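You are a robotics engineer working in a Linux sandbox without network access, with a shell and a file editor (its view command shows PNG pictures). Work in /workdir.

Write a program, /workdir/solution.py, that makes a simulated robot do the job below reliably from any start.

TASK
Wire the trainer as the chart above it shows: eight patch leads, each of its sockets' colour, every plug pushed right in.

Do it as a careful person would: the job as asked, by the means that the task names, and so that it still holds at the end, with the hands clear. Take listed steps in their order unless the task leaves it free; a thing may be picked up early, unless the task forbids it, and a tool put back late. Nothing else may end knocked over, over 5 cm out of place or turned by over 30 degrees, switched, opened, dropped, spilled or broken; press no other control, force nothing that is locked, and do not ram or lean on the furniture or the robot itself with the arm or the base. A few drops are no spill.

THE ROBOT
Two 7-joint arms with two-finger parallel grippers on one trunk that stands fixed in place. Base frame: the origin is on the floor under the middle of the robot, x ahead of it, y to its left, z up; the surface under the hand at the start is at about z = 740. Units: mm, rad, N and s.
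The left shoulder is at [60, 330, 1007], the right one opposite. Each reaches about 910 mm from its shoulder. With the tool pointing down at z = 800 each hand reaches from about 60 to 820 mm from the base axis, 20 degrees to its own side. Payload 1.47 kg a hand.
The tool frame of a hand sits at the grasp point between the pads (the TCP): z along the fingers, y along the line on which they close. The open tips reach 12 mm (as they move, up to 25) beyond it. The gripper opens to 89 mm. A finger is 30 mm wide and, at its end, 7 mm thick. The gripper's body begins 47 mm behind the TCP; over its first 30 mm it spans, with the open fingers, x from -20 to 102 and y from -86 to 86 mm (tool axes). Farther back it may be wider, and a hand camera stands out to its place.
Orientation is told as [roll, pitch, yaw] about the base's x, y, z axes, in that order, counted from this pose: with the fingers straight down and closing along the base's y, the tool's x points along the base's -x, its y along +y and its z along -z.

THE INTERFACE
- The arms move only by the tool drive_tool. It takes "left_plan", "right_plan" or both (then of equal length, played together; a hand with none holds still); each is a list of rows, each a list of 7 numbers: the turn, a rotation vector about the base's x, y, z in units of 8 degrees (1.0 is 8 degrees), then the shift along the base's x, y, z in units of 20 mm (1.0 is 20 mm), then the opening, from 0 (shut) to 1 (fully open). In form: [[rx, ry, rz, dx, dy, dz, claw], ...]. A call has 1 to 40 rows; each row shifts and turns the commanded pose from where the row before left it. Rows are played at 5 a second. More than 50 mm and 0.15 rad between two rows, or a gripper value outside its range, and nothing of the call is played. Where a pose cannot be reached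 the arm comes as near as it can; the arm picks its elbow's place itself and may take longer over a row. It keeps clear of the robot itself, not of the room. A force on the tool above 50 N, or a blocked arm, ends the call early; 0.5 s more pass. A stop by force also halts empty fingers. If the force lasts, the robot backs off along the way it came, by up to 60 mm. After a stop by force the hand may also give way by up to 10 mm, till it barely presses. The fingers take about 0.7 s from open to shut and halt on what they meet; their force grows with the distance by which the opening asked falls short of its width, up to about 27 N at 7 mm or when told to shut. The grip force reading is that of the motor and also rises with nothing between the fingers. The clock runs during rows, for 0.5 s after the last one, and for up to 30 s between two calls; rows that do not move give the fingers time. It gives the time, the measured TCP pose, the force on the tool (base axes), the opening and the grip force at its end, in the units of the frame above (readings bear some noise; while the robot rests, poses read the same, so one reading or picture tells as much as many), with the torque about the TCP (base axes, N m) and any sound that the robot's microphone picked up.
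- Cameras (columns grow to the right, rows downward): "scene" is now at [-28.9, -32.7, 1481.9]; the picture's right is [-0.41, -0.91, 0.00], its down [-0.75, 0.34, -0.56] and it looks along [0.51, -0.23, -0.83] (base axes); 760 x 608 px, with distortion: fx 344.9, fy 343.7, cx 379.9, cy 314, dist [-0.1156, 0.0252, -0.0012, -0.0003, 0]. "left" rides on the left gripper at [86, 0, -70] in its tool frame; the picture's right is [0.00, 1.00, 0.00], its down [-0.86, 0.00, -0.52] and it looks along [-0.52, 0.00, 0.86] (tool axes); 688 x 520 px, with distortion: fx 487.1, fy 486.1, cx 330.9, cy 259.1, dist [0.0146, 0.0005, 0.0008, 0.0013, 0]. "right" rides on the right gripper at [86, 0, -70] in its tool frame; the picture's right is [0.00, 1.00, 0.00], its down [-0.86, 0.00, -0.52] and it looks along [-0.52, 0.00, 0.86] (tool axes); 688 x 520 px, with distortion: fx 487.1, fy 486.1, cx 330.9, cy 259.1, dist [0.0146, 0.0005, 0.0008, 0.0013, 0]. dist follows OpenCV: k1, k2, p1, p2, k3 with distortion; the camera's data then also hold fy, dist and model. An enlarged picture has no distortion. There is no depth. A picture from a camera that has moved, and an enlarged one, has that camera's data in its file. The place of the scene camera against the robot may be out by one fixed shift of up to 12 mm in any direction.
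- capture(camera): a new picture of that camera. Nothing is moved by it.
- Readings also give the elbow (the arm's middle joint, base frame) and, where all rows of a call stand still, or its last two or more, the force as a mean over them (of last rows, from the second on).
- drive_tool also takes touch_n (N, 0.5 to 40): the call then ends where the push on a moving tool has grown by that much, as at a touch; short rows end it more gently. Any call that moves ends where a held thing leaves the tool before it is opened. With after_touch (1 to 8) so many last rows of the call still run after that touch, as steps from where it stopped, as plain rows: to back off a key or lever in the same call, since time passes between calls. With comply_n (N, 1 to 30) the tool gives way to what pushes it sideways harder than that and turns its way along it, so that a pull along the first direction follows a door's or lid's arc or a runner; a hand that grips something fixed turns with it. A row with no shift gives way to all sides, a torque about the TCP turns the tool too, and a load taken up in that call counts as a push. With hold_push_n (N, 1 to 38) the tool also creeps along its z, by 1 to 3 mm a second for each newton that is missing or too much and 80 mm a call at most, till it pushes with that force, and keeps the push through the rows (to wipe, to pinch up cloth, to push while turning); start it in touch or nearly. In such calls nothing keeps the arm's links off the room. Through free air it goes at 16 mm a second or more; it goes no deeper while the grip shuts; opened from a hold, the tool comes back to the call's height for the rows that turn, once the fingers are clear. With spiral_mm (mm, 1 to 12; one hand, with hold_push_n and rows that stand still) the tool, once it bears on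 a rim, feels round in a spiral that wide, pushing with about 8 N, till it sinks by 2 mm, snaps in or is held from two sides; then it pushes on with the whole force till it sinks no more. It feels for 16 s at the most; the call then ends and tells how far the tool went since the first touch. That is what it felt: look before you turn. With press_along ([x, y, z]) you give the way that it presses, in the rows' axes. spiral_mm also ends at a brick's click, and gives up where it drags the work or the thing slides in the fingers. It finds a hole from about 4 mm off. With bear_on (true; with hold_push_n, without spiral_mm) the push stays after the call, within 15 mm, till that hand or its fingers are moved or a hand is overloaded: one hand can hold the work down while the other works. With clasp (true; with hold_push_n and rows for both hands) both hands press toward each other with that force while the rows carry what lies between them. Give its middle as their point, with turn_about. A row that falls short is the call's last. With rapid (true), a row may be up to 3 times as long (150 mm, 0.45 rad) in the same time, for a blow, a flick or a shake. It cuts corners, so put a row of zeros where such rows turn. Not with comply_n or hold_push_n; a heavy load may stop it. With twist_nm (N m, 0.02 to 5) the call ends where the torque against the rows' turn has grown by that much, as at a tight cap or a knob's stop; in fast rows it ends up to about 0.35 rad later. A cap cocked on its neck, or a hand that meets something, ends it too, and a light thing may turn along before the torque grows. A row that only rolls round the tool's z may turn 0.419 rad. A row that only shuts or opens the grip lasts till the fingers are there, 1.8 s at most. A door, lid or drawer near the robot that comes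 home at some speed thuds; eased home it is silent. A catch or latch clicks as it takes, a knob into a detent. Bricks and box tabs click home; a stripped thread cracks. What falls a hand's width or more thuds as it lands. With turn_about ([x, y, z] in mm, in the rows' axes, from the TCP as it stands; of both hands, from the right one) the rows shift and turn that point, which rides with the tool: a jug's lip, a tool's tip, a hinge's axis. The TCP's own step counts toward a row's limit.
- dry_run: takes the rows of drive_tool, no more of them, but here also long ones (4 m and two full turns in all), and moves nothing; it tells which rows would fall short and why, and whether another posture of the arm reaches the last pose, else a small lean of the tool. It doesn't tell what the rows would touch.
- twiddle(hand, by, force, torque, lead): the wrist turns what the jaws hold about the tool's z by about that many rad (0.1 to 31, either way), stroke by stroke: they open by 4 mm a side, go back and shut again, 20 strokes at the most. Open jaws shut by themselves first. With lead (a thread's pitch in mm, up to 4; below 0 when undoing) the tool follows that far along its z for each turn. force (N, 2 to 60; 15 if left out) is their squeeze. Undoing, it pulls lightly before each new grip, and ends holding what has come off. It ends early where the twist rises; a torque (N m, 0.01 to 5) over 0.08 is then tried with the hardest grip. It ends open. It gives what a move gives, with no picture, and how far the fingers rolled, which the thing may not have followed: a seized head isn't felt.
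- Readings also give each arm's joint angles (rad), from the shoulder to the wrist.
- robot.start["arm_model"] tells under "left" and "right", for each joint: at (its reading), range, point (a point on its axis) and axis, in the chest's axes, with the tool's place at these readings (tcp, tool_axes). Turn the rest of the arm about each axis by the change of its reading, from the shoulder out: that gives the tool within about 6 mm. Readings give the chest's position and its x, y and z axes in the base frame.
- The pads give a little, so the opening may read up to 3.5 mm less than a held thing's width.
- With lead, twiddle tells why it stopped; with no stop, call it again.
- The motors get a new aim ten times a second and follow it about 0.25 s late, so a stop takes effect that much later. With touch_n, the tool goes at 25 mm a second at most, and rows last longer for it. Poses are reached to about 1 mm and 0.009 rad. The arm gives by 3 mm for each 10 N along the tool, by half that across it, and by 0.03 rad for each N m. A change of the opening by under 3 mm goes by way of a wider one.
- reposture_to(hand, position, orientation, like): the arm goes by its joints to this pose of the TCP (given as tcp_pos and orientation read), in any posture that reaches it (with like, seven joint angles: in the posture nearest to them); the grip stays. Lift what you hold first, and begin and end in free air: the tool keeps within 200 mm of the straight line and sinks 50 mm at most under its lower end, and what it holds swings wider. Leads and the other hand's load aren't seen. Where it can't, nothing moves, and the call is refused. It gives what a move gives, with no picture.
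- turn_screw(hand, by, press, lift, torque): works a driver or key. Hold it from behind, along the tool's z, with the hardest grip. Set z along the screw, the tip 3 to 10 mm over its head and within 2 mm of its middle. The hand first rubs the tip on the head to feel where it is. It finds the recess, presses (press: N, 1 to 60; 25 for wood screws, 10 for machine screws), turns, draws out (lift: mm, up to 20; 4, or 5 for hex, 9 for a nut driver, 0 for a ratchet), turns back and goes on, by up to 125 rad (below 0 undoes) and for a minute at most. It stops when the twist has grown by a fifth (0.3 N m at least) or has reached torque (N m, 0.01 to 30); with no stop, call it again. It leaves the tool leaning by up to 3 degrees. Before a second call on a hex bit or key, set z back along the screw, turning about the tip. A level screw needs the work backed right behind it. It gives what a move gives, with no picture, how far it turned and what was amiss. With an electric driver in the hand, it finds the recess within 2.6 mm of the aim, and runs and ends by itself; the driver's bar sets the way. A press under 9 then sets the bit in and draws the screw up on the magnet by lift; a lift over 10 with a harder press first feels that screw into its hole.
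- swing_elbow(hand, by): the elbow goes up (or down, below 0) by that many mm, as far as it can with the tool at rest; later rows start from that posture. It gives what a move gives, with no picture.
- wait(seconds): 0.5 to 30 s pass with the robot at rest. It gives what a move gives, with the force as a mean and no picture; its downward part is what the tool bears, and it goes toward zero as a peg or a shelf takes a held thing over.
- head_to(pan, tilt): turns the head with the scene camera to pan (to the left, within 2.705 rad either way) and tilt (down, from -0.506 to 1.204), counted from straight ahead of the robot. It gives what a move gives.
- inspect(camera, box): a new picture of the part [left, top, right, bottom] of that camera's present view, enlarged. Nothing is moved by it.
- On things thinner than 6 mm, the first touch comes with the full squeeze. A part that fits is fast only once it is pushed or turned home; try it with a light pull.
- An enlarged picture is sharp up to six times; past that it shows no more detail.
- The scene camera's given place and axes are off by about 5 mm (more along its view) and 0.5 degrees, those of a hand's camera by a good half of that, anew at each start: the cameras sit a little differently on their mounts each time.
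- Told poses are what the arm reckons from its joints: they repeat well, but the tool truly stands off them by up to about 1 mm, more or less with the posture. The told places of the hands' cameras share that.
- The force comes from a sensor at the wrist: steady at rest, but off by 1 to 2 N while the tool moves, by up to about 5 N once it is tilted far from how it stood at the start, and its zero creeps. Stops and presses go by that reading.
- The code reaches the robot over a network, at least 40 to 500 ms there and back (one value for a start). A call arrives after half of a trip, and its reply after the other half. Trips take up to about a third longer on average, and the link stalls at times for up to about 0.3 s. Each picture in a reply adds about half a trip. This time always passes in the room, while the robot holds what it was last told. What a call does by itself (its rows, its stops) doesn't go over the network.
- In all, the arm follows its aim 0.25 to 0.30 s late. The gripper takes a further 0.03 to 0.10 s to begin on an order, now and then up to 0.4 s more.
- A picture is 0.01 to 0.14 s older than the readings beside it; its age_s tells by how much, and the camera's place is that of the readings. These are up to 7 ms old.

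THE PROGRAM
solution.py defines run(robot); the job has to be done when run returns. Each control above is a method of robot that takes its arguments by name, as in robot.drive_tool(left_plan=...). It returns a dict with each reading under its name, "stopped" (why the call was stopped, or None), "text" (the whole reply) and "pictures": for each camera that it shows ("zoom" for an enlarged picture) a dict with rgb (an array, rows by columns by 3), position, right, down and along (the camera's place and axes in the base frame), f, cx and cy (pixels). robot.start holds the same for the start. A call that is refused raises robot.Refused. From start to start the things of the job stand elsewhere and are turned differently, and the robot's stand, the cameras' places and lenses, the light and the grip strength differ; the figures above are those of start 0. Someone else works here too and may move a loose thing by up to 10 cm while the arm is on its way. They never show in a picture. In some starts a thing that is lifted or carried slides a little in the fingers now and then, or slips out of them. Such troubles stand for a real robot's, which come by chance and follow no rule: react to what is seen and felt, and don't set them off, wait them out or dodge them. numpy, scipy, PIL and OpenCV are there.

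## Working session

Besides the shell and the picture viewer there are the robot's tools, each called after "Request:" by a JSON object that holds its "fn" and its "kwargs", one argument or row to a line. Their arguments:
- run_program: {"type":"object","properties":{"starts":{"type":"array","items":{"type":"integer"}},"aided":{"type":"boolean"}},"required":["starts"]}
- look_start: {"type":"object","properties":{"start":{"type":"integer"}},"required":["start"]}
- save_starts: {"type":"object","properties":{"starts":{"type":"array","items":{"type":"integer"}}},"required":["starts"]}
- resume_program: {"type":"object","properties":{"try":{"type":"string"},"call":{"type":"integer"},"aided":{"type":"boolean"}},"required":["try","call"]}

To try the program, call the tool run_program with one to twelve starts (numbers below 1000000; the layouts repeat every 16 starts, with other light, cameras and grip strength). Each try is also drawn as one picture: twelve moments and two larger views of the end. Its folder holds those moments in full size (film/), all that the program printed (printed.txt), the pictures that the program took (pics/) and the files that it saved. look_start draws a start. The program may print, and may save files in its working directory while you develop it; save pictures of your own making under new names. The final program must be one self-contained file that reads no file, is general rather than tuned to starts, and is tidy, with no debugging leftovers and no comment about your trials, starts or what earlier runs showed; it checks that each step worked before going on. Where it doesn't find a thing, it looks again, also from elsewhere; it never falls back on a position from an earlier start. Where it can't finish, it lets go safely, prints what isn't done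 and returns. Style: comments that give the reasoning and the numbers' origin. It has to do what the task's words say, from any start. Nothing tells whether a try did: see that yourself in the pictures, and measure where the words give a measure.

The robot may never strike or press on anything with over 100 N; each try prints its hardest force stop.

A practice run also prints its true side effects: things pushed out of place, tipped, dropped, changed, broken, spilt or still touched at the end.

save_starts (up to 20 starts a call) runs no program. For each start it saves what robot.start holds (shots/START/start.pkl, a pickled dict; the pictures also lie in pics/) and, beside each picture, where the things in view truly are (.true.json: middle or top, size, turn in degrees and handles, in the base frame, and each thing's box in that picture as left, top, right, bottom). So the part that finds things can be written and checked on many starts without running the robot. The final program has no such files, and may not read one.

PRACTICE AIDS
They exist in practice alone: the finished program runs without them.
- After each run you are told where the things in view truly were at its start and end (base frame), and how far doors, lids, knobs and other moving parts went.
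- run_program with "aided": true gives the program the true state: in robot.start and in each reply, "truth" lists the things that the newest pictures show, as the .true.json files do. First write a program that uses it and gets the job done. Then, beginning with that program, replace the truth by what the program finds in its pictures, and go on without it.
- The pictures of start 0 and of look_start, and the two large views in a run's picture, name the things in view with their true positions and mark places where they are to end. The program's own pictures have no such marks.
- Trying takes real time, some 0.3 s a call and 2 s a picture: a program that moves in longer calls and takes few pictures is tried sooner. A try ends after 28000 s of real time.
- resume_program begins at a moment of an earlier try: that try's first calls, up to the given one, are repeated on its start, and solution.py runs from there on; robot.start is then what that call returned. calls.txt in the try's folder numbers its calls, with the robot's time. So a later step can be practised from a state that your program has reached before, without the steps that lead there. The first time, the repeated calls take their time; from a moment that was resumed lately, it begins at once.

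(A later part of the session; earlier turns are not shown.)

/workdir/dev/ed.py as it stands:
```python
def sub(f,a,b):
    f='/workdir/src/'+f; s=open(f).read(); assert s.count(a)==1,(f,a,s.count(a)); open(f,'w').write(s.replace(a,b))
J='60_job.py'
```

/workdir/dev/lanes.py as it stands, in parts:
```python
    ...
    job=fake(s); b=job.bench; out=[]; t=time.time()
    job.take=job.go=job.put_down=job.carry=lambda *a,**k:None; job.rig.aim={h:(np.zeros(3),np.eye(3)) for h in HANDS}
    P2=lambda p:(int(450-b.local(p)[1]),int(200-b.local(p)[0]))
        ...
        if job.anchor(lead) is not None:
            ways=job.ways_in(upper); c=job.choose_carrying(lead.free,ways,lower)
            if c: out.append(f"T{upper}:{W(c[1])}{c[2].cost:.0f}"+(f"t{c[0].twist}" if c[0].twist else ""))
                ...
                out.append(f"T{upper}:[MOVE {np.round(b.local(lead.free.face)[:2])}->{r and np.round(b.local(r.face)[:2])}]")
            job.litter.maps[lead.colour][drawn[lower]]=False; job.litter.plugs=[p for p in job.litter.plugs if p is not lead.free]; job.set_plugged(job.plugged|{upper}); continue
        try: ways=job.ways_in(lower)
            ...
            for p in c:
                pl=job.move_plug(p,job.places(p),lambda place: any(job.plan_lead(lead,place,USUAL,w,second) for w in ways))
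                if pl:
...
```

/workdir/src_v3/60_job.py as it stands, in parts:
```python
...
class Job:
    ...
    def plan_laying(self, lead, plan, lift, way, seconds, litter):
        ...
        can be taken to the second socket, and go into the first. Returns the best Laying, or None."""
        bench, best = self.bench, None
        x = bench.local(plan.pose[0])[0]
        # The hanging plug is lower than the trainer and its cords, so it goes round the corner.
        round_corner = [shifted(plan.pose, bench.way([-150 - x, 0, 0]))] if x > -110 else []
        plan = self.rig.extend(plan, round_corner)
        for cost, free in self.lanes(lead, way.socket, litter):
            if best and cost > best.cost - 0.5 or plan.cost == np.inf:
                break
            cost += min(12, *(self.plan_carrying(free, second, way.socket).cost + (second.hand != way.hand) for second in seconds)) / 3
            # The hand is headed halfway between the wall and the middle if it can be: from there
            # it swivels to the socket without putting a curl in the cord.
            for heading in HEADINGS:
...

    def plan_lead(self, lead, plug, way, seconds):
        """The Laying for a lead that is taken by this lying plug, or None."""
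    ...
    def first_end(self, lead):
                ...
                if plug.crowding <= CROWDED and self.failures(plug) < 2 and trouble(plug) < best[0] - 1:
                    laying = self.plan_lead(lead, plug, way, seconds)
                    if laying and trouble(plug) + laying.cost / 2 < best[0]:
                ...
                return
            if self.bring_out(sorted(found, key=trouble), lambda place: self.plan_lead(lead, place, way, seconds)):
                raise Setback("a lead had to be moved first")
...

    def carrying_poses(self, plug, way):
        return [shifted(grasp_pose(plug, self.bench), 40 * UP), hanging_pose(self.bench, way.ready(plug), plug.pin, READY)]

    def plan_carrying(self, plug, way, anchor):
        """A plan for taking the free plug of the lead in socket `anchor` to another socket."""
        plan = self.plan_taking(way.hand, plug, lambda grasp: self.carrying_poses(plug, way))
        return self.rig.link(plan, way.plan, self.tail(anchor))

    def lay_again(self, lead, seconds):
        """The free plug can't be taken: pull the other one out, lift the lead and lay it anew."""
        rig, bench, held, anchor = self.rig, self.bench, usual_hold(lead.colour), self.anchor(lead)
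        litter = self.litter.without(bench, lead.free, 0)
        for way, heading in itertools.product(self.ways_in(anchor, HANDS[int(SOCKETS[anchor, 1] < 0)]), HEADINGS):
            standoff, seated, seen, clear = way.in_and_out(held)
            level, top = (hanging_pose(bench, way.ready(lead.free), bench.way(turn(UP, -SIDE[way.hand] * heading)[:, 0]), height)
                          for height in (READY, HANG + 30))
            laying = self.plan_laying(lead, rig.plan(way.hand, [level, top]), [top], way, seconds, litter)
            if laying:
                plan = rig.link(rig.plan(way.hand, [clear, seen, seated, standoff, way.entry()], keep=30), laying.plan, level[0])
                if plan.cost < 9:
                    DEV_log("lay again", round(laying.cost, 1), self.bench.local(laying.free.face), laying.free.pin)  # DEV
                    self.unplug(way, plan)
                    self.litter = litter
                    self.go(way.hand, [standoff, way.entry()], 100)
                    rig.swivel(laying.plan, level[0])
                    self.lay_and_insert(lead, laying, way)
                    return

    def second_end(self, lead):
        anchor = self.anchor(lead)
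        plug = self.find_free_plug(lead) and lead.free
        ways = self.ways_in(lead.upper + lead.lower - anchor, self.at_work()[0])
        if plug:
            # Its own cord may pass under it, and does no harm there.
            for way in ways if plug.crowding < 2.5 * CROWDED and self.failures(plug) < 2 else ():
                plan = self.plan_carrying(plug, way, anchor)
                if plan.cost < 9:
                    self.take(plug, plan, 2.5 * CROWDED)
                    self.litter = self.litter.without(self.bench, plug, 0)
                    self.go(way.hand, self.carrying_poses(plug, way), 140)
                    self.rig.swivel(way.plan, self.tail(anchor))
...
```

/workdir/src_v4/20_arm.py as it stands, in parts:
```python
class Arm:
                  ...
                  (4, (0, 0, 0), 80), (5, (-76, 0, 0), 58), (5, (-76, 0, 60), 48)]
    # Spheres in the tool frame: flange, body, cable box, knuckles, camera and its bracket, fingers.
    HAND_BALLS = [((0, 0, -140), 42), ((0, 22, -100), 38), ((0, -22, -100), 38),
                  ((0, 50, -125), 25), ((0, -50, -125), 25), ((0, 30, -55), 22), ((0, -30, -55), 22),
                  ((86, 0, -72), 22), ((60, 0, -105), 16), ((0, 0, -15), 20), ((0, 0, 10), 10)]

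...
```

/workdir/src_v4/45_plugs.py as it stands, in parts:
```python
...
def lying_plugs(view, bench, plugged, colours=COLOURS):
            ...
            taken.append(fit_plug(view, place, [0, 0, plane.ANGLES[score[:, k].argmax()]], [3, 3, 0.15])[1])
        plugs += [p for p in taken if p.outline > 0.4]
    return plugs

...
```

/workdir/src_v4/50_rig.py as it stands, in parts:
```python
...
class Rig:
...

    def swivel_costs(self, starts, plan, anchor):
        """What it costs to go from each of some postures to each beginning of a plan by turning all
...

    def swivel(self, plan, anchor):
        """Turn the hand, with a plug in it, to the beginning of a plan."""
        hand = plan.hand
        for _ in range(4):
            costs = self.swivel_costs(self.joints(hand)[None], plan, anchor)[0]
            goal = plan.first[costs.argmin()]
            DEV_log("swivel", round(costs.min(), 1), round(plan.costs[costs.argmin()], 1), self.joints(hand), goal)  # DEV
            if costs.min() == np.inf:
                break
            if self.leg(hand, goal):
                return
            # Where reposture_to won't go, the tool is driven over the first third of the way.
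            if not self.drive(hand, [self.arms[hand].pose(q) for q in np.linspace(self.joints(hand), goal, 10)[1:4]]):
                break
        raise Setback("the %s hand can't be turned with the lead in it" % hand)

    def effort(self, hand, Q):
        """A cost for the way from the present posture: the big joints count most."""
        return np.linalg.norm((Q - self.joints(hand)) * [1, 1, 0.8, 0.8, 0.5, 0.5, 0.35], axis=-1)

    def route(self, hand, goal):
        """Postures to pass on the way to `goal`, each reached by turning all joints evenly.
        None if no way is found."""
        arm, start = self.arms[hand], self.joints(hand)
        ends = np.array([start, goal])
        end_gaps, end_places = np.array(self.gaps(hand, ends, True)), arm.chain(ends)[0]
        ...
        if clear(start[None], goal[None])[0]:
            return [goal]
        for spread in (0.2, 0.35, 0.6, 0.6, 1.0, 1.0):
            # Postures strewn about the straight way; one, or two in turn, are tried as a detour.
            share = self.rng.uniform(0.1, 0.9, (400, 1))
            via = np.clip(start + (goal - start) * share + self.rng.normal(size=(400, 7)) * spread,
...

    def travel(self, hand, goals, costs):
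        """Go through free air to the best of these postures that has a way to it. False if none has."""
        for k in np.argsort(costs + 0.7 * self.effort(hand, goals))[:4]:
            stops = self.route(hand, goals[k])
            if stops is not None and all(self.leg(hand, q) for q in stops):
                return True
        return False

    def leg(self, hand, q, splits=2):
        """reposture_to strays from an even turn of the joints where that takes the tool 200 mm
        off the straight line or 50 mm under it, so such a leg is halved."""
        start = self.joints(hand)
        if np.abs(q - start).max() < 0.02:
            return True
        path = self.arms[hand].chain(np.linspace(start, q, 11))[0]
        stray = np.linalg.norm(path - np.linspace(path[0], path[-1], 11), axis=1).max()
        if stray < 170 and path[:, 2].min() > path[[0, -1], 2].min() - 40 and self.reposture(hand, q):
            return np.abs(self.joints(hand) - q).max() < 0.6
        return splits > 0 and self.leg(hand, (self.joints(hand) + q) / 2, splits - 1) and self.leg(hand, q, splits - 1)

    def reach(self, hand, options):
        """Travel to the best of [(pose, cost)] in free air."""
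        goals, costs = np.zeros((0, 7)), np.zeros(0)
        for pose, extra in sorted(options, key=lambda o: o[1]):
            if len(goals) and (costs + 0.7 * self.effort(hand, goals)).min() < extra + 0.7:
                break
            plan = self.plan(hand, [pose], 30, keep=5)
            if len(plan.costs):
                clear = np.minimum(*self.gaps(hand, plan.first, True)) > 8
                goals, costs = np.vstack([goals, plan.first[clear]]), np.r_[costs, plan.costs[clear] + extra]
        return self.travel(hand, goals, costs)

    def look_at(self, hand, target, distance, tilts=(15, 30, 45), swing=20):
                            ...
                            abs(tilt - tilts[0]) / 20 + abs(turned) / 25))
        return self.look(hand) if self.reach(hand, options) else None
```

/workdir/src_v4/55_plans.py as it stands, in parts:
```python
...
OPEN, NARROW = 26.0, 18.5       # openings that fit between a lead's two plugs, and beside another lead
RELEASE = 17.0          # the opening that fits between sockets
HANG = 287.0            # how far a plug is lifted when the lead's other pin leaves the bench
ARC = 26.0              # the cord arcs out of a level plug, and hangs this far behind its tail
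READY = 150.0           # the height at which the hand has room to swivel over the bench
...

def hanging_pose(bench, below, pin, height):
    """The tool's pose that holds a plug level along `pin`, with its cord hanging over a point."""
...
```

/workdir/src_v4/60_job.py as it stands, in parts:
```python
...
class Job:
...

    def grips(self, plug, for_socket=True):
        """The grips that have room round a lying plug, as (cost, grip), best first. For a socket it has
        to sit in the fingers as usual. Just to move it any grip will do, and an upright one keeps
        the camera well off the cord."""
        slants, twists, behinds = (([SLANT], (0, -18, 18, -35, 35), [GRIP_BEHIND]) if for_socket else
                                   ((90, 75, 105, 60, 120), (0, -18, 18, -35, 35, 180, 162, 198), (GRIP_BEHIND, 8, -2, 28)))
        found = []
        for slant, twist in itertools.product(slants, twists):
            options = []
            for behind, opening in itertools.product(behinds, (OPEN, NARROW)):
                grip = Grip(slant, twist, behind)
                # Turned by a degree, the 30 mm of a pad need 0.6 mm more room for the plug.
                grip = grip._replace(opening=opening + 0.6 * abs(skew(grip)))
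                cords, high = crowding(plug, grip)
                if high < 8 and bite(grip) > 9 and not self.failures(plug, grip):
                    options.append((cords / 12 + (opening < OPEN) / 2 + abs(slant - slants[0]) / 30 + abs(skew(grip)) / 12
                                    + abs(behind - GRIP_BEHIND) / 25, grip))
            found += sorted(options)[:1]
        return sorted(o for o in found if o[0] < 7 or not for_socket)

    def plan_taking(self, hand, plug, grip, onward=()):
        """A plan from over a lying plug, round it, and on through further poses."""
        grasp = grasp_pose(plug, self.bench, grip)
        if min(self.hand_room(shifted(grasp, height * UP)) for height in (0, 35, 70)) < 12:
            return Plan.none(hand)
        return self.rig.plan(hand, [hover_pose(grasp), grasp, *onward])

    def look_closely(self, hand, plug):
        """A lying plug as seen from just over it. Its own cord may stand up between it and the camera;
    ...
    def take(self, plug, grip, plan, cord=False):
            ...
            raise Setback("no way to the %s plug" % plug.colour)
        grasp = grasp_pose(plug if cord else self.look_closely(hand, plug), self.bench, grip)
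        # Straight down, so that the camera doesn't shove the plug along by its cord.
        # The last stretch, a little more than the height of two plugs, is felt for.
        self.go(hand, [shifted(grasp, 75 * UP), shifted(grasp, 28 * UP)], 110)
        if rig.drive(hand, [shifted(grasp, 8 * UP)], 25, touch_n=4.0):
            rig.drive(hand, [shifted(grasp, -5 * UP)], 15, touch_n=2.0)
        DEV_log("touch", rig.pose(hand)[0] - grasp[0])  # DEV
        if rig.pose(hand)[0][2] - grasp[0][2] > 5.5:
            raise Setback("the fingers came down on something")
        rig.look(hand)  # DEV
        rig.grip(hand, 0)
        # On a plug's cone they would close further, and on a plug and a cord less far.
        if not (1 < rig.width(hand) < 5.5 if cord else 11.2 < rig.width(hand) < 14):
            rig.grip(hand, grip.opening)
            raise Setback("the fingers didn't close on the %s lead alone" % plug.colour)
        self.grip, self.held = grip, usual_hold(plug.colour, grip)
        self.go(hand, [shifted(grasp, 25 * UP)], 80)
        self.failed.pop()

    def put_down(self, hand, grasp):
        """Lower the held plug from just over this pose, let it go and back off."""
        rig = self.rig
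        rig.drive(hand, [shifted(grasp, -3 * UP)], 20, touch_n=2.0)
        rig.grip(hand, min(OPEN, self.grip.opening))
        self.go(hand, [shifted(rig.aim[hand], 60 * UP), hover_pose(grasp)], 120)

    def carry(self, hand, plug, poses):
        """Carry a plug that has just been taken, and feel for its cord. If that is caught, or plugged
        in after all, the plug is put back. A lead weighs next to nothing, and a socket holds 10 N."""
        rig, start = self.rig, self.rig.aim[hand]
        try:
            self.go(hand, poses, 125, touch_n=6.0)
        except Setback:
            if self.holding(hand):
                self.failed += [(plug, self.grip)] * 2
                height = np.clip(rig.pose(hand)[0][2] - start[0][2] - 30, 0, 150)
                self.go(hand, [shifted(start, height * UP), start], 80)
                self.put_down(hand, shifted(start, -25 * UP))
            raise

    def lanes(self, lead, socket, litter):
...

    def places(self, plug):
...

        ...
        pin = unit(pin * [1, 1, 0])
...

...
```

```bash
cd /workdir && cat dev/ed.py && cat > tmp/ed5.py <<'E'
exec(open('/workdir/dev/ed.py').read())
import re
def between(f,a,b,new):
    p='/workdir/src/'+f; s=open(p).read(); i=s.index(a); j=s.index(b,i); open(p,'w').write(s[:i]+new+s[j:])
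P='55_plans.py'; R='50_rig.py'

# ---------- plans ----------
sub(P,"RELEASE = 17.0          # the opening that fits between sockets\n",
"""RELEASE = 17.0          # the opening that fits between sockets
CAGE = 14.0             # the opening in which a 13 mm plug lies free but can't turn
""")
sub(P,'''def hanging_pose(''','''def camera_room(bench, plug, socket):
    """How far to the side of the cord that arcs out of a socket the camera comes down, when its
    free plug is taken by the usual grip. Pressed down, the arc would shove the plug away."""
    position, axes = grasp_pose(plug, bench)
    fingers, camera = bench.local([position, position + axes @ Arm.CAMERA])[:, 1] - SOCKETS[socket, 1]
    return camera * np.sign(fingers)


def swing(bench, pin, goal):
    """The turn about the upright, in degrees, from one heading of a plug to another. Of two ways
    that are nearly as long it is the one by which the pin points away from the trainer, since by
    the other a plugged cord winds round the fingers."""
    first, last = (np.degrees(np.arctan2(-p @ bench.axes[:, 1], -p @ bench.axes[:, 0])) for p in (pin, goal))
    return last - first if abs(last - first) < 235 else (last - first + 180) % 360 - 180


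def moving_poses(bench, plug, grip, place):
    """Lift a plug, carry it over and lower it till it is nearly at its place."""
    lifted = shifted(grasp_pose(plug, bench, grip), 60 * UP - 15 * plug.pin)
    target = grasp_pose(place, bench, squared(grip))
    over = shifted(target, 60 * UP)
    halfway = (lifted[0] + over[0]) / 2, turn(UP, (swing(bench, plug.pin, place.pin) - skew(grip)) / 2) @ lifted[1]
    return [lifted, halfway, over, shifted(target, 16 * UP)]


def lifting_poses(bench, plug, over):
    """Lift a lead by this plug: straight up at first, since the pin may be next to the trainer's side,
    then to over a point. A plug under the chart's corner is first drawn back from there."""
    grasp, pin = grasp_pose(plug, bench), usual_hold(None).at(-PIN_LEN)
    for back in (15, 45, 75, 105):
        poses = [shifted(grasp, height * UP - back * plug.pin) for height in ((170,) if back == 15 else (35, 170))]
        poses += [hanging_pose(bench, over, plug.pin, HANG + h) for h in (-60, 30)]
        path = line_of_poses(shifted(poses[-3], -60 * UP), poses[-3]) + line_of_poses(*poses[-3:-1]) + poses[-1:]
        if bench.gap(np.array([position + axes @ pin for position, axes in path])).min() > 8:
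            return poses
    return None


def hanging_pose(''')
sub('20_arm.py','''    # Spheres in the tool frame: flange''','''    CAMERA = (86, 0, -72)
    # Spheres in the tool frame: flange''')
sub('20_arm.py','((86, 0, -72), 22)','(CAMERA, 22)')

# ---------- rig ----------
between(R,'    def swivel(self, plan, anchor):','    def effort(','''    def swivel(self, plan, anchor):
        """Turn the hand, with a plug in it, to the beginning of a plan."""
        hand = plan.hand
        for _ in range(8):
            costs = self.swivel_costs(self.joints(hand)[None], plan, anchor)[0]
            goal = plan.first[costs.argmin()]
            DEV_log("swivel", round(costs.min(), 1), round(plan.costs[costs.argmin()], 1), self.joints(hand), goal)  # DEV
            if costs.min() == np.inf:
                break
            share = self.approach(hand, goal)
            if share == 1 and np.abs(self.joints(hand) - goal).max() < 0.6:
                return
            # Where reposture_to won't go, the tool is driven over the first third of the way.
            if not share and not self.drive(hand, [self.arms[hand].pose(q) for q in np.linspace(self.joints(hand), goal, 10)[1:4]]):
                break
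        raise Setback("the %s hand can't be turned with the lead in it" % hand)

''')
sub(R,'''    def route(self, hand, goal):
        """Postures to pass on the way to `goal`, each reached by turning all joints evenly.
        None if no way is found."""
        arm, start = self.arms[hand], self.joints(hand)
''','''    def route(self, hand, stops):
        """Postures to pass on the way to the last of `stops`, each reached by turning all joints evenly:
        these stops if that way is clear, else others. None if no way is found."""
        arm, start, goal = self.arms[hand], self.joints(hand), stops[-1]
''')
sub(R,'''            return [goal]
        for spread''','''            return [goal]
        if clear(np.array([start] + stops[:-1]), np.array(stops)).all():
            return stops
        for spread''')
between(R,'    def travel(self, hand, goals, costs):','    def reach(','''    def travel(self, hand, goals, costs):
        """Go through free air to the best of these postures that has a way to it. False if none has.
        The arm may end a move in another posture than it was asked to, so the rest of the way is
        checked anew after each."""
        for k in np.argsort(costs + 0.7 * self.effort(hand, goals))[:4]:
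            stops = [goals[k]]
            for _ in range(10):
                stops = self.route(hand, stops)
                share = stops and self.approach(hand, stops[0])
                if share == 1 and len(stops) == 1 and np.abs(self.joints(hand) - goals[k]).max() < 0.6:
                    return True
                if not share or share == 1 and len(stops) == 1:
                    break
                stops = stops[int(share):]
        return False

    def approach(self, hand, q):
        """Go all the way to a posture, else half or a quarter of it. Returns that share, or 0.
        reposture_to strays from an even turn of the joints where that takes the tool 200 mm off
        the straight line or 50 mm under it."""
        start = self.joints(hand)
        if np.abs(q - start).max() < 0.02:
            return 1
        for share in (1, 0.5, 0.25):
            end = start + share * (q - start)
            path = self.arms[hand].chain(np.linspace(start, end, 11))[0]
            stray = np.linalg.norm(path - np.linspace(path[0], path[-1], 11), axis=1).max()
            if stray < 170 and path[:, 2].min() > path[[0, -1], 2].min() - 40 and self.reposture(hand, end):
                return share
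        return 0

''')

# ---------- job ----------
between(J,'    def grips(self, plug, for_socket=True):','    def plan_taking(','''    def grips(self, plug, for_socket=True):
        """The grips that have room round a lying plug, as (cost, grip), best first. For a socket it has
        to sit in the fingers as usual. Just to move it any grip will do, and an upright one keeps
        the camera well off the cord. Only near upright are the pads long enough to square a plug."""
        slants, twists, behinds = (([SLANT], [0], [GRIP_BEHIND]) if for_socket else
                                   ((90, 75, 105, 60, 120), (0, -18, 18, -35, 35, 180, 162, 198), (GRIP_BEHIND, 8, -2, 28)))
        found = []
        for slant, twist in itertools.product(slants, twists):
            options = []
            for behind, opening in itertools.product(behinds, (OPEN, NARROW)):
                grip = Grip(slant, twist, behind)
                # Turned by a degree, the 30 mm of a pad need 0.6 mm more room for the plug.
                grip = grip._replace(opening=opening + 0.6 * abs(skew(grip)))
                cords, high = crowding(plug, grip)
                if high < 8 and bite(grip) > (20 if skew(grip) else 9) and not self.failures(plug, grip):
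                    options.append((cords / 12 + (opening < OPEN) / 2 + abs(slant - slants[0]) / 30 + abs(skew(grip)) / 12
                                    + (twist > 90) + abs(behind - GRIP_BEHIND) / 25 + self.under_loops(plug.at(behind)), grip))
            found += sorted(options)[:1]
        return sorted(o for o in found if o[0] < 7 + self.failures(plug) or not for_socket and o[0] < 20)

    def under_loops(self, point):
        """A cost for fingers that come down where the loops of finished leads may hang over the bench."""
        x, y, _ = self.bench.local(point)
        near = any({lead.upper, lead.lower} <= self.plugged and abs(y - SOCKETS[[lead.upper, lead.lower], 1].mean()) < 90
                   for lead in self.leads)
        return near * np.clip((x + 170) / 20, 0, 2.5)

''')
between(J,'        grasp = grasp_pose(plug if cord else self.look_closely','    def lanes(','''        grasp = grasp_pose(plug if cord else self.look_closely(hand, plug), self.bench, grip)
        # Straight down, so that the camera doesn't shove the plug along by its cord, and by feel,
        # since a finger may get into a hanging loop.
        self.go(hand, [shifted(grasp, 75 * UP)], 110)
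        if not rig.drive(hand, [shifted(grasp, 8 * UP)], 25, touch_n=4.0) and rig.pose(hand)[0][2] - grasp[0][2] > 9:
            raise Setback("the fingers came down on something")
        self.close_on(hand, plug.colour, grip, grasp, cord)
        self.failed.pop()

    def close_on(self, hand, colour, grip, grasp, cord=False):
        """From just over the bench: feel for it, shut the fingers and lift what they hold clear of it."""
        rig = self.rig
        rig.drive(hand, [shifted(grasp, -5 * UP)], 15, touch_n=2.0)
        DEV_log("touch", rig.pose(hand)[0] - grasp[0])  # DEV
        if rig.pose(hand)[0][2] - grasp[0][2] > 5.5:
            raise Setback("the fingers came down on something")
        rig.look(hand)  # DEV
        rig.grip(hand, 0)
        # On a plug's cone they would close further, and on a plug and a cord less far.
        if not (1 < rig.width(hand) < 5.5 if cord else 11.2 < rig.width(hand) < 14):
            rig.grip(hand, grip.opening)
            raise Setback("the fingers didn't close on the %s lead alone" % colour)
        self.grip, self.held = grip, usual_hold(colour, grip)
        self.go(hand, [shifted(grasp, 25 * UP)], 80)

    def put_down(self, hand, grasp):
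        """Lower the held plug from just over this pose, let it go and back off."""
        rig = self.rig
        rig.drive(hand, [shifted(grasp, -3 * UP)], 20, touch_n=2.0)
        rig.grip(hand, min(OPEN, self.grip.opening))
        self.go(hand, [shifted(rig.aim[hand], 60 * UP), hover_pose(grasp)], 120)

    def change_grip(self, hand, place):
        """Lower the held plug from just over its place, and take it anew by the usual grip. The fingers
        stay close round it meanwhile, since a cord with a kink would spring it round."""
        rig, bench, before = self.rig, self.bench, grasp_pose(place, self.bench, self.grip._replace(twist=0))
        rig.drive(hand, [shifted(before, -3 * UP)], 20, touch_n=2.0)
        rig.grip(hand, CAGE)
        self.go(hand, [shifted(rig.aim[hand], 3 * UP)], 30)
        # It may still slide along itself.
        slid = [(p.face - place.face) @ place.pin for p in lying_plugs(rig.look(hand), bench, self.plugged, [place.colour])
                if p.matches(place, 20) and abs((p.face - place.face) @ np.cross(UP, place.pin)) < 6]
        DEV_log("change grip", np.round(slid, 1), rig.pose(hand)[0] - before[0])  # DEV
        grasp = grasp_pose(Plug(None, place.at(-min(slid, key=abs, default=0)), place.pin), bench)
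        self.go(hand, [shifted(grasp, (rig.aim[hand][0][2] - before[0][2] + 1) * UP)], 40)
        self.close_on(hand, place.colour, USUAL, grasp)

    def carry(self, hand, plug, poses):
        """Carry a plug that has just been taken, and feel for its cord. If that is caught, or plugged
        in after all, the plug is put back. A lead weighs next to nothing, and a socket holds 10 N."""
        rig, passed = self.rig, [self.rig.aim[hand], *poses]
        try:
            self.go(hand, poses, 125, touch_n=6.0)
        except Setback:
            if self.holding(hand):
                self.failed += [(plug, self.grip)] * 2
                leg = np.argmin([min(np.linalg.norm(p[0] - rig.aim[hand][0]) + 100 * angle_between(p[1], rig.aim[hand][1])
                                     for p in line_of_poses(a, b, 3)) for a, b in zip(passed, passed[1:])])
                self.go(hand, passed[leg::-1], 80, touch_n=15.0)
                self.put_down(hand, shifted(passed[0], -25 * UP))
            raise

''')
sub(J,'''                    + abs(np.linalg.norm(tail - SOCKETS[socket] - PLUG_LEN * FACE_N) - 205) / 22
''','''                    + abs(np.linalg.norm(tail - SOCKETS[socket] - PLUG_LEN * FACE_N) - 205) / 22
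                    + 0.8 * (far < 160)     # it may land 25 mm nearer, where the camera has no room
''')
between(J,'    def places(self, plug):','        bench, room, found = self.bench, self.litter.room(), []','''    def berths(self, colour, socket, litter, fars=(130, 145, 160, 175, 190)):
        """Where the free plug of the lead in a socket may be set down by hand, as (cost, plug): much as
        in a lane, but it needs no more room than the fingers do."""
        bench, room, options = self.bench, litter.room(), {}
        for x, toward, lean, far in itertools.product(range(-150, -226, -15), (1, -1), (0, 15, 30), fars):
            pin = turn(UP, toward * lean) @ [0, toward, 0]
            tail = np.array([x, SOCKETS[socket, 1] + toward * far, BODY_R])
            plug = Plug(colour, bench.point(tail + PLUG_LEN * pin), bench.way(pin))
            stretch, edge = np.linalg.norm(tail - SOCKETS[socket] - PLUG_LEN * FACE_N), bench.local(plug.face)[0] - BENCH_FRONT
            if stretch < 232 and edge > 25:
                cost = (max(0, 30 - room[litter.index(bench, plug.at(np.arange(-16, 50, 6)))].min()) / 3
                        + max(0, 50 - self.hand_room(grasp_pose(plug, bench))) / 12 + self.under_loops(plug.at(GRIP_BEHIND))
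                        + np.clip(55 - camera_room(bench, plug, socket), 0, 30) / 15
                        + min(abs(stretch - 210), 50) / 25 + max(0, 60 - edge) / 20 + lean / 60)
                options.setdefault((toward, far < 165, x < -180, lean), []).append((cost, plug))
        return [min(alike, key=lambda o: o[0]) for alike in options.values()]

    def places(self, plug):
        """Where a loose plug may be moved to, as (cost, plug): beside or in front of the trainer,
        clear of other leads and pointing toward the middle."""
''')
between(J,'    def least_turned(self, places, pin):','    def pull_cord(','''    def least_turned(self, places, pin):
        """The places in order for a plug that now points along `pin`. Those that it has been laid at
        before, to no avail, come last."""
        return [p for _, p in sorted(places, key=lambda o: o[0] + abs(np.radians(swing(self.bench, pin, o[1].pin)))
                                     + 3 * sum(o[1].matches(p, 40) for p in self.tried))]

    def moves(self, plug, places, usable, hands, flipped=True):
        """Ways to take a plug by any grip that reaches it, and bring it to one of the places at which
        usable(place) holds: (place, grip, poses, plan), the better ones first."""
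        grips = [grip for _, grip in self.grips(plug, False) if self.failures(plug) < 5 and (flipped or grip.twist < 90)]
        takes = [take for hand in hands for take in itertools.islice(
            ((hand, grip) for grip in grips if self.plan_taking(hand, plug, grip).cost < 7), 4)]
        places = filter(usable, self.least_turned(places, plug.pin)[:24]) if takes else ()
        for place, (hand, grip) in ((p, t) for p in itertools.islice(places, 5) for t in takes):
            poses = moving_poses(self.bench, plug, grip, place)
            plan = self.plan_taking(hand, plug, grip, poses)
            if plan.cost < 7:
                yield place, grip, poses, plan

    def move_plug(self, plug, places, usable):
        """Lay a plug at the best of the usable places. Returns it as it was laid, or None if there is no way."""
        for place, grip, poses, plan in self.moves(plug, places, usable, self.hands(self.bench.local(plug.face)[1])):
            DEV_log("move plug", plug.colour, self.bench.local(plug.face), "to", self.bench.local(place.face), place.pin, tuple(grip), plan.cost)  # DEV
            self.tried.append(place)
            self.take(plug, grip, plan)
            self.carry(plan.hand, plug, poses)
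            self.put_down(plan.hand, shifted(poses[-1], -16 * UP))
            return place
        return None

''')
sub(J,'''    def pull_cord(self, end, near, places):
        """Where a plug can't be gripped or isn't in sight: pinch the cord that runs on from the plug
        `end`, near a point, lift it and lay it along one of the places. Returns that place, or None."""
        rig, bench = self.rig, self.bench
        spot = bench.local(near)[:2]
        view = self.survey(spot, 380)[0]
''','''    def pull_cord(self, end, near, places):
        """Where a plug can't be gripped or isn't in sight: pinch the cord that runs on from the plug
        `end`, near a point, lift it and lay it along one of the places. Returns that place, or None."""
        rig, bench = self.rig, self.bench
        spot = np.maximum(bench.local((near + end.face) / 2)[:2], [-130, -np.inf])
        view = self.survey(spot, 430)[0]
''')
between(J,'    def set_aside(self, hand, lead):','    # ---- sockets ----','''    def set_aside(self, hand, lead):
        """Lay the held plug on the bench, in front of the trainer."""
        rig, bench, anchor = self.rig, self.bench, self.anchor(lead)
        pose = rig.pose(hand)
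        if bench.gap(pose[0]) < 90:
            self.go(hand, [shifted(pose, 40 * UP), shifted(pose, bench.way([-25, 0, 80]))], 80, touch_n=6.0)
        berths = self.berths(lead.colour, lead.lower if anchor is None else anchor, self.litter)
        for place in self.least_turned(berths, pose[1] @ self.held.pin + 2 * pose[1][:, 2]):
            target = grasp_pose(place, bench, squared(self.grip))
            plan = rig.plan(hand, [shifted(target, 130 * UP), shifted(target, 16 * UP)])
            root = place.face if anchor is None else self.tail(anchor)
            if plan.cost < 9 and np.isfinite(rig.swivel_costs(rig.joints(hand)[None], plan, root)).any():
                lead.free = place
                rig.swivel(plan, root)
                self.go(hand, [shifted(target, 16 * UP)], 25, touch_n=6.0)
                self.put_down(hand, target)
                return
        raise Setback("the %s hand can't lay its plug flat" % hand)

    def let_go(self, hand, lead):
        """Where the hand can't be turned to lay its plug flat, it lets go as low as it gets."""
        rig, bench = self.rig, self.bench
        x, _, z = bench.local(rig.pose(hand)[0])
        clear = shifted(rig.aim[hand], bench.way([min(0, -170 - x), 0, max(0, 180 - z)]))
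        rig.drive(hand, [clear], 25, touch_n=6.0)
        rig.drive(hand, [shifted(rig.aim[hand], -bench.local(clear[0])[2] * UP)], 25, touch_n=3.0)
        lead.free = Plug(lead.colour, rig.pose(hand)[0], clear[1] @ self.held.pin)
        rig.grip(hand, OPEN)

''')
between(J,'    def seat(self, way, hop):','    def check_sockets(','''    def push(self, way, hop, zero):
        """Push the plug on in steps, till it has snapped in and bears well over the 10 N that this takes,
        or bears 24 N, or the fingers have slid along it till their corners meet the face, 6 mm on.
        Returns whether they have. The arm yields sideways under the load, which would wedge the pin,
        so each step takes back what it has yielded; much of that gets a step of its own."""
        rig, hand = self.rig, way.hand
        tip = self.tip(way)
        aim = np.r_[tip[0], hop]
        for _ in range(10):
            off = np.clip(hop - tip[1:], -2, 2)
            aim += np.r_[4 * (np.linalg.norm(off) < 1.6), 0.8 * off]
            if not rig.drive(hand, [way.pose(self.held, -aim[0], *aim[1:])], 12):
                break
            tip, load = self.tip(way), (rig.force(hand) - zero) @ way.out
            DEV_log("stage", "snap" in rig.sounds, aim, tip, "F", np.array([-way.out, way.back, way.aside]) @ (rig.force(hand) - zero))  # DEV
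            if load > (14 if "snap" in rig.sounds else 24) or tip[0] > PIN_LEN + 4.3:
                break
        rig.drive(hand, [way.pose(self.held, -self.tip(way)[0], *hop)], 25)
        DEV_log("push", "snap" in rig.sounds, self.tip(way), "F", np.array([-way.out, way.back, way.aside]) @ (rig.force(hand) - zero))  # DEV
        return tip[0] > PIN_LEN + 4.3

    def seat(self, way, hop, zero):
        """Push a plug whose pin has found the socket right in, and let go. Where the fingers slide on
        it, they take a fresh hold further back."""
        rig, hand = self.rig, way.hand
        for count in range(5):
            on_face, snapped = self.push(way, hop, zero), "snap" in rig.sounds
            if on_face and not snapped and count == 0:
                break       # the pin may be beside the socket, so the plug mustn't be let go
            rig.grip(hand, RELEASE)
            DEV_truth(self, way)  # DEV
            if snapped and (not on_face or count > 0):
                return
            self.go(hand, [way.pose(self.held, -min(self.tip(way)[0], PIN_LEN - 1), *hop)], 20)
            rig.grip(hand, 0)
            self.check_hold(hand)
        raise Setback("the %s plug didn't snap into socket %d" % (self.held.colour, way.socket))

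    def plug_in(self, way):
        # The socket takes a pin from a little under 2 mm off.
        for hops in ([(1.8, 0), (-1.8, 0), (0, 1.8), (0, -1.8)], [(2.2, 2.2), (-2.2, -2.2), (2.2, -2.2), (-2.2, 2.2)]):
            self.line_up(way)
            self.rig.sounds, zero = self.rig.sounds.replace("snap", ""), self.rig.force(way.hand)
            hop = self.probe(way, [(0, 0)] + hops)
            if hop:
                return self.seat(way, hop, zero)
        raise Setback("the pin didn't go into socket %d" % way.socket)

    def insert(self, way):
        """From the entry: put the held plug right in and let go, or else bring it back there."""
        rig, hand = self.rig, way.hand
        try:
            self.plug_in(way)
        except Setback:
            self.missed.append(way)
            if self.holding(hand):
                self.go(hand, [way.pose(self.held, 12), way.standoff(self.held), way.entry()], 60)
            raise
        self.set_plugged(self.plugged | {way.socket})
        seen, clear = way.way_out(rig.aim[hand])
        self.go(hand, [seen], 90)
        rig.look(hand)  # DEV
        self.go(hand, [clear], 130, opening=OPEN)

''')
between(J,'        bench, taken, best = self.bench, plug.turned','        # The hanging plug is lower than','''        bench, best = self.bench, None
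        # Lifted from over it, the other plug leaves the bench without a swing; but the reach may be too short for that.
        mate = (self.litter.joined(bench, plug)[1] + [plug])[0]
        for inward in (0, 70, 140):
            lift = lifting_poses(bench, plug, mate.face - bench.way([inward, 0, 0]))
            plan = self.plan_taking(way.hand, plug, grip, lift) if lift else Plan.none(way.hand)
            if plan.cost < 6:
                break
        else:
            return None
''')
sub(J,'''            cost += min(12, *(self.plan_carrying(free, USUAL''','''            # If it can't be taken from there by the usual grip, it will cost a change of grip.
            cost += min(6, *(self.plan_carrying(free, USUAL''')
sub(J,'''                              for second in seconds)) / 3''','''                             for second in seconds)) / 3''')
sub(J,'''        side = np.sign(SOCKETS[lead.lower, 1])
        spots = [(x, y * side) for x, y in ((-40, 290), (60, 330), (-150, 330), (-130, 0), (-60, 520), (-110, -230), (40, -330))]
''','''        # The fingers hide what lies beyond the middle of a picture, so each search is from other places.
        side, (dx, dy) = np.sign(SOCKETS[lead.lower, 1]), self.rig.rng.uniform(-45, 45, 2) * (lead.setbacks > 0)
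        spots = [(x + dx, (y + dy) * side) for x, y in ((-40, 290), (130, 330), (-150, 330), (-130, 0), (30, 520), (-110, -230), (100, -330))]
''')
sub(J,'''            found = [p for p in found if p.colour == lead.colour and p.outline > 0.5]
            if found:
                owners = [o for o in self.waiting(lead.colour) if o is lead or view.shows(o.free.at(15), 20)]
                table = np.array([doubts(owner, view, found) for owner in owners])
''','''            found = [p for p in found if p.colour == lead.colour and p.outline > 0.5]
            if found:
                owners = self.waiting(lead.colour)
                table = np.array([doubts(owner, view, found) for owner in owners])
                table = np.where(table < [[300 if owner is lead else 150] for owner in owners], table, 300)
''')
sub(J,'best = (1000, None)\n        for spot, distance','best = (300, None)\n        for spot, distance')
between(J,'    def carrying_poses(self, plug, grip, way):','    # ---- the whole job ----','''    def carrying_poses(self, plug, way):
        return [shifted(grasp_pose(plug, self.bench), 40 * UP), hanging_pose(self.bench, way.ready(plug), plug.pin, READY)]

    def plan_carrying(self, plug, grip, way, anchor):
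        """A plan for taking the free plug of the lead in socket `anchor` to another socket."""
        if camera_room(self.bench, plug, anchor) < 25:
            return Plan.none(way.hand)
        plan = self.plan_taking(way.hand, plug, grip, self.carrying_poses(plug, way))
        return self.rig.link(plan, way.plan, self.tail(anchor))

    def take_as_it_lies(self, plug, ways, anchor):
        """Take a free plug by the usual grip. Returns it and its way in, or None if there is no room for that."""
        best = (np.inf, None)
        options = [(cost + way.cost / 2 + (way.hand in self.rig.parked) / 2, grip, way)
                   for cost, grip in self.grips(plug) for way in ways if cost < 4 and not self.failures(plug)]
        for cost, grip, way in sorted(options, key=lambda o: o[0]):
            plan = self.plan_carrying(plug, grip, way, anchor) if cost < best[0] - 0.5 else Plan.none(way.hand)
            if plan.cost < 9 and cost + plan.cost / 2 < best[0]:
                best = (cost + plan.cost / 2, (grip, way, plan))
        if best[1]:
            grip, way, plan = best[1]
            self.take(plug, grip, plan)
            return plug, way
        return None

    def take_by_berth(self, lead, ways, berths):
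        """Take a free plug by any grip, and change to the usual one at a berth. Returns the plug as it lay
        there and its way in, or None if there is no way."""
        rig, plug, anchor = self.rig, lead.free, self.anchor(lead)
        for way in sorted(ways, key=lambda way: way.cost + (way.hand in rig.parked)):
            for place, grip, poses, plan in self.moves(plug, berths, lambda place: self.plan_carrying(
                    place, USUAL, way, anchor).cost < 6, [way.hand], flipped=False):
                onward = [grasp_pose(place, self.bench), *self.carrying_poses(place, way)]
                plan = rig.link(rig.extend(plan, onward), way.plan, self.tail(anchor))
                if plan.cost < 9:
                    DEV_log("berth", plug.colour, self.bench.local(plug.face), plug.pin, "to", self.bench.local(place.face), place.pin, tuple(grip), plan.cost)  # DEV
                    self.tried.append(place)
                    self.take(plug, grip, plan)
                    self.carry(way.hand, plug, poses)
                    self.litter, lead.free = self.litter.without(self.bench, plug, 0), place
                    self.change_grip(way.hand, place)
                    return place, way
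        return None

    def second_end(self, lead):
        anchor, bench = self.anchor(lead), self.bench
        found = self.find_free_plug(lead)
        plug, ways = lead.free, self.ways_in(lead.upper + lead.lower - anchor)
        rest = self.litter.without(bench, plug, 0)
        berths = self.berths(lead.colour, anchor, rest)
        taken = found and (self.take_as_it_lies(plug, ways, anchor) or self.take_by_berth(lead, ways, berths))
        if not taken:
            place = found and self.move_plug(plug, berths, lambda place: any(
                self.plan_carrying(place, USUAL, way, anchor).cost < 6 for way in ways))
            # A plug that isn't in sight most likely hangs over the bench's edge. Held by its cord,
            # a plug can be laid only near its socket.
            near = plug.face if found else bench.point([BENCH_FRONT - 120, SOCKETS[anchor, 1], 0])
            place = place or self.pull_cord(seated_plug(bench, anchor, lead.colour), near, self.berths(lead.colour, anchor, rest, (30, 55)))
            if place:
                self.litter, lead.free = rest, place
            raise Setback("the free %s plug couldn't be taken as it lay" % lead.colour)
        plug, way = taken
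        self.carry(way.hand, plug, self.carrying_poses(plug, way))
        self.litter = rest
        self.rig.swivel(way.plan, self.tail(anchor))
        self.insert(way)

''')
sub(J,'''            if self.holding(hand):
                self.attempt(self.set_aside, hand, lead, tidy=False)
''','''            for step in (self.set_aside, self.let_go):
                if self.holding(hand):
                    self.attempt(step, hand, lead, tidy=False)
''')
sub('45_plugs.py','''        plugs += [p for p in taken if p.outline > 0.4]
''','''        # One that hangs over the edge may look much like one that lies beyond it.
        plugs += [p for p in taken if p.outline > 0.4 and bench.local(p.at(BODY_LEN))[0] > BENCH_FRONT]
''')
E
python tmp/ed5.py && ./build.sh && python dev/undef.py; grep -n "can_drive\|\.leg(" src/*.py
```

```text
def sub(f,a,b):
    f='/workdir/src/'+f; s=open(f).read(); assert s.count(a)==1,(f,a,s.count(a)); open(f,'w').write(s.replace(a,b))
J='60_job.py'
unused ['__init__', 'can_drive']
src/50_rig.py:150:    def can_drive(self, hand, poses):
```

```bash
cd /workdir && cat >> dev/ed.py <<'E'
def between(f,a,b,new):
    p='/workdir/src/'+f; s=open(p).read(); i=s.index(a); j=s.index(b,i); open(p,'w').write(s[:i]+new+s[j:])
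P='55_plans.py'; R='50_rig.py'
E
cat > tmp/ed6.py <<'E'
exec(open('/workdir/dev/ed.py').read())
between(R,'    def can_drive(','    def swivel_costs(','')
sub(R,'''        return self.look(hand) if self.reach(hand, options) else None
''','''        if not self.reach(hand, options):
            return None
        # Wide open, the fingers leave the middle of the picture free.
        if self.claw[hand] < 1:
            self.grip(hand, FULL_OPEN)
        view = self.look(hand)
        self.grip(hand, OPEN)
        return view
''')
sub(J,"if o[0] < 7 + self.failures(plug) or not for_socket and o[0] < 20)","if o[0] < 7 or not for_socket)")
sub(J,"grasp_pose(place, self.bench, self.grip._replace(twist=0))","grasp_pose(place, self.bench, squared(self.grip))")
sub(J,'''        if bench.gap(pose[0]) < 90:
            self.go(hand, [shifted(pose, 40 * UP), shifted(pose, bench.way([-25, 0, 80]))], 80, touch_n=6.0)
''','''        rise = READY - bench.local(pose[0])[2]
        if rise > 20:
            self.go(hand, [shifted(pose, rise * UP)], 25, touch_n=6.0)
''')
sub(J,"                    + 0.8 * (far < 160)  ","                    + self.under_loops(plug.at(GRIP_BEHIND))\n                    + 0.8 * (far < 160)  ")
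sub(J,"[-130, -np.inf])\n        view = self.survey(spot, 430)[0]","[-110, -np.inf])\n        view = self.survey(spot)[0]")
s=open('/workdir/src/'+J).read()
s=s.replace("def plan_carrying(self, plug, grip, way, anchor)","def plan_carrying(self, plug, way, anchor)").replace("self.plan_taking(way.hand, plug, grip, self.carrying_poses","self.plan_taking(way.hand, plug, USUAL, self.carrying_poses")
s=s.replace("plan_carrying(free, USUAL, second","plan_carrying(free, second").replace("self.plan_carrying(plug, grip, way, anchor)","self.plan_carrying(plug, way, anchor)").replace("place, USUAL, way, anchor)","place, way, anchor)")
s=s.replace("def plan_lead(self, lead, plug, grip, way, seconds)","def plan_lead(self, lead, plug, way, seconds)").replace("self.plan_taking(way.hand, plug, grip, lift)","self.plan_taking(way.hand, plug, USUAL, lift)").replace("self.plan_lead(lead, plug, grip, way","self.plan_lead(lead, plug, way").replace("self.plan_lead(lead, place, USUAL, way","self.plan_lead(lead, place, way")
open('/workdir/src/'+J,'w').write(s)
s=open('/workdir/dev/lanes.py').read()
i=s.index("            ways=job.ways_in(upper); c="); j=s.index("            job.litter.maps[lead.colour][drawn")
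s=s[:i]+'''            ways=job.ways_in(upper); f0=lead.free; L0=job.litter; c=job.take_as_it_lies(f0,ways,lower)
            if c: out.append(f"T{upper}:{W(c[1])}")
            else:
                berths=job.berths(lead.colour,lower,job.litter.without(b,f0,0)); c=job.take_by_berth(lead,ways,berths)
                if c: out.append(f"T{upper}:[berth {W(c[1])} {np.round(b.local(f0.face)[:2])}->{np.round(b.local(c[0].face)[:2])}]".replace(". ",",").replace(".","").replace(" ","")); cv2.line(im,P2(c[0].at(0)),P2(c[0].at(42)),(0,0,0),2)
                else:
                    r=job.move_plug(f0,berths,lambda p: any(job.plan_carrying(p,w,lower).cost<6 for w in ways))
                    out.append(f"T{upper}:[MOVE {np.round(b.local(f0.face)[:2])}->{r and np.round(b.local(r.face)[:2])}]")
                lead.free=f0; job.litter=L0
'''+s[j:]
s=s.replace("job.take=job.go=","job.change_grip=job.take=job.go=").replace("job.plan_lead(lead,place,USUAL,w,second)","job.plan_lead(lead,place,w,second)")
open('/workdir/dev/lanes.py','w').write(s)
E
python tmp/ed6.py && ./build.sh && python dev/undef.py; (python dev/lanes.py l1.png 0 1 2 3 4 5 6 7 > tmp/l1.txt 2>&1 & python dev/lanes.py l2.png 8 9 10 11 12 13 14 15 > tmp/l2.txt 2>&1; wait); cat tmp/l1.txt tmp/l2.txt
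```

```text
unused ['__init__']
0 B4:R-80(0)6/2h90 B5:R-80(0)10/0h90 B6:R-80(0)3/2h45 T5:R-33(0) B7:R-80(0)2/1h45 T6:R-33(0) T7:R-33(0) B3:L80(0)7/1h-90 T3:[berthR-33(0)[-150,-175]->[-180,-265]] B2:R80(3)4/3h-90 T4:R-33(0) T2:L33(0) B1:L80(0)3/2h-45 B0:NONE(2;L80(0),R0(4)) T1:R-33(0) T0:L33(0) 37s
1 B4:R-80(0)3/1h45 B5:R-80(0)7/3h0 B6:R-80(0)5/3h45 T5:L33(0) B7:R-80(0)2/1h45 T6:R-33(0) T7:R-33(0) B3:L80(0)6/3h-90 T3:R-33(0) B2:L80(0)9/2h-45 T4:L33(0) T2:[berthL33(0)[-195,-91]->[-195,-181]] B1:L80(0)3/2h-90 B0:mvL80(0)2/3h-90 T1:L33(0) T0:R-33(0) 22s
2 B4:R-80(0)5/1h45 B5:R-80(0)7/2h90 B6:L33(3)5/1h-90 T5:L33(0) B7:mvR-80(0)4/1h90 T6:R-40(0) T7:[berthL33(0)[-180,-223]->[-191,-237]] B3:L80(0)3/1h-45 T3:L33(0) B2:L80(0)4/2h-90 T4:L33(0) T2:L33(0) B1:L80(0)3/2h-90 B0:L80(0)1/1h-45 T1:L33(0) T0:L33(0) 43s
3 B4:R-80(0)3/2h46 B5:R-80(0)4/6h91 B6:R-80(0)8/6h91 T5:R-47(1) B7:mvR-80(0)5/6h91 T6:R-47(1) T7:R-47(1) B3:L80(0)7/4h-89 T3:R-47(6) B2:L80(0)9/4h-89 T4:L40(1) T2:[berthL47(1)[-195,-121]->[-216,-160]] B1:L80(0)4/3h-89 B0:mvL80(0)2/3h-44 T1:L47(1) T0:L55(1) 28s
4 B4:L80(0)10/0h0 B5:R-80(0)8/2h90 B6:R-80(0)1/1h90 T5:R-33(0) B7:R-80(0)4/7h90 T6:R-33(0) T7:L33(0) B3:L80(0)3/1h-45 T3:[berthL33(0)[-195,49]->[-161,153]] B2:L80(0)3/1h-45 T4:L33(0) T2:L33(0) B1:L80(0)3/2h-90 B0:L80(0)4/3h-90 T1:R-40(1) T0:L33(0) 30s
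5 B4:R-80(0)3/1h90 B5:R-80(0)4/1h90 B6:R-80(0)8/2h45 T5:R-33(0) B7:mvR-80(0)8/5h90 T6:R-33(0) T7:R-33(0) B3:L80(0)7/4h-45 T3:R-33(0) B2:L80(0)6/4h-45 T4:L33(0) T2:R-33(0) B1:L80(0)3/2h-90 B0:L80(0)2/3h-90 T1:L33(0) T0:R-33(0) 26s
6 B4:R-80(0)3/1h45 B5:R-80(0)5/2h0 B6:R-80(0)4/3h90 T5:L33(0) B7:R-80(0)5/4h45 T6:L33(0) T7:R-33(0) B3:L80(0)7/1h-45 T3:R-33(0) B2:L70(1)9/1h-45 T4:L33(0) T2:L33(0) B1:L80(0)3/1h-45 B0:L80(0)3/5h-90 T1:L33(0) T0:L33(0) 28s
7 B4:R-80(0)12/1h89 B5:R-80(0)7/1h44 B6:R-80(0)2/2h89 T5:R-33(0) B7:mvR-80(0)2/3h89 T6:R-33(0) T7:[berthR-33(0)[-206,-132]->[-150,-238]] B3:L80(0)10/2h-91 T3:R-33(0) B2:L80(0)4/1h-91 T4:L33(0) T2:[berthL33(0)[-206,-90]->[-195,-181]] B1:L80(0)3/3h-91 B0:L80(0)1/1h-91 T1:L33(0) T0:L33(0) 23s
8 B4:R-80(0)3/1h90 B5:R-80(0)6/6h90 B6:R-80(0)6/1h90 T5:R-40(0) B7:R-80(0)4/4h45 T6:R-33(0) T7:R-33(0) B3:L80(0)7/2h-90 T3:R-40(0) B2:L80(0)6/3h-90 T4:L33(0) T2:[berthL33(0)[-195,-91]->[-216,-160]] B1:L80(0)3/1h-45 B0:L80(0)2/2h-90 T1:L33(0) T0:L33(0) 20s
9 B4:R-80(0)5/7h45 B5:R-80(0)9/6h90 B6:R-80(0)2/2h45 T5:R-33(0) B7:mvR-80(0)2/3h90 T6:R-33(0) T7:L40(3) B3:L80(0)3/1h-90 T3:R-33(0) B2:L80(0)5/6h-90 T4:R-33(0) T2:L33(0) B1:L80(0)6/7h-90 B0:L80(0)5/8h-90 T1:L33(0) T0:L33(0) 31s
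10 B4:L80(0)2/1h0 B5:R-80(0)3/1h90 B6:R-80(0)3/4h90 T5:R-47(1) B7:mvR-80(0)3/4h90 T6:R-47(1) T7:L33(0) B3:L80(0)3/2h-45 T3:L33(0) B2:L80(0)5/2h-45 T4:L33(0) T2:L40(0) B1:L80(0)3/2h-45 B0:mvL80(0)4/2h-45 T1:L47(1) T0:L55(1) 20s
11 B4:R-80(0)11/6h89 B5:R-80(0)7/2h44 B6:R-80(0)3/6h89 T5:R-47(1) B7:R-80(0)3/6h89 T6:R-47(1) T7:[berthR-40(0)[-176,90]->[-216,145]] B3:L80(0)3/1h-46 T3:[berthL40(1)[-195,-175]->[-201,-259]] B2:L80(0)5/4h-46 T4:R-40(3) T2:L47(1) B1:L80(0)4/3h-46 B0:L80(0)2/3h-91 T1:L47(1) T0:L47(1) 35s
12 B4:R-80(0)8/6h90 B5:R-80(0)13/7h90 B6:R-80(0)15/6h90 T5:R-40(1) B7:R-80(0)3/6h90 T6:R-40(1) B3:L80(0)7/1h-45 B2:L80(0)7/8h-90 T4:R-40(2) T2:L40(1) T3:L40(2) T7:[berthR-40(0)[-195,91]->[-201,175]] B1:L80(0)5/5h-45 B0:L80(0)4/6h-90 T1:L40(0) T0:L40(1) 45s
13 B4:L80(0)2/1h-90 B5:R-80(0)6/1h90 B6:R-80(0)1/1h45 T5:R-47(1) B7:mvR-80(0)1/1h90 T6:R-40(0) T7:L33(0) B3:L80(0)3/1h-45 T3:[berthL33(0)[-195,-175]->[-180,-265]] B2:L80(0)4/3h-90 T4:L33(0) T2:L33(0) B1:L80(0)3/1h-45 B0:L80(0)4/3h-90 T1:L33(0) T0:L40(1) 22s
14 B4:R-80(0)4/3h45 B5:R-80(0)2/1h45 B6:R-80(0)4/2h45 T5:L33(0) B7:R-80(0)6/7h90 T6:L33(0) T7:R-33(0) B3:L70(0)7/1h-90 T3:R-33(0) B2:L70(1)11/2h-45 T4:L33(0) T2:[berthL33(0)[-195,133]->[-216,202]] B1:R20(6)1/0h-45 B0:mvL70(1)2/2h-45 T1:L33(0) T0:R-33(0) 44s
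15 B4:R-80(0)9/6h90 B5:R-80(0)11/6h90 B6:R-80(0)4/6h90 T5:R-47(1) B7:R-80(0)4/6h90 T6:R-47(1) B3:L80(0)8/5h-90 T3:R-47(6) T7:[berthR-47(1)[-195,-133]->[-195,-223]] B2:L80(0)7/4h-90 T4:[berthL40(2)[-195,-79]->[-176,279]] T2:L47(1) B1:L80(0)4/3h-90 B0:NONE(2;L80(0)) T1:L47(1) T0:L55(1) 25s
```

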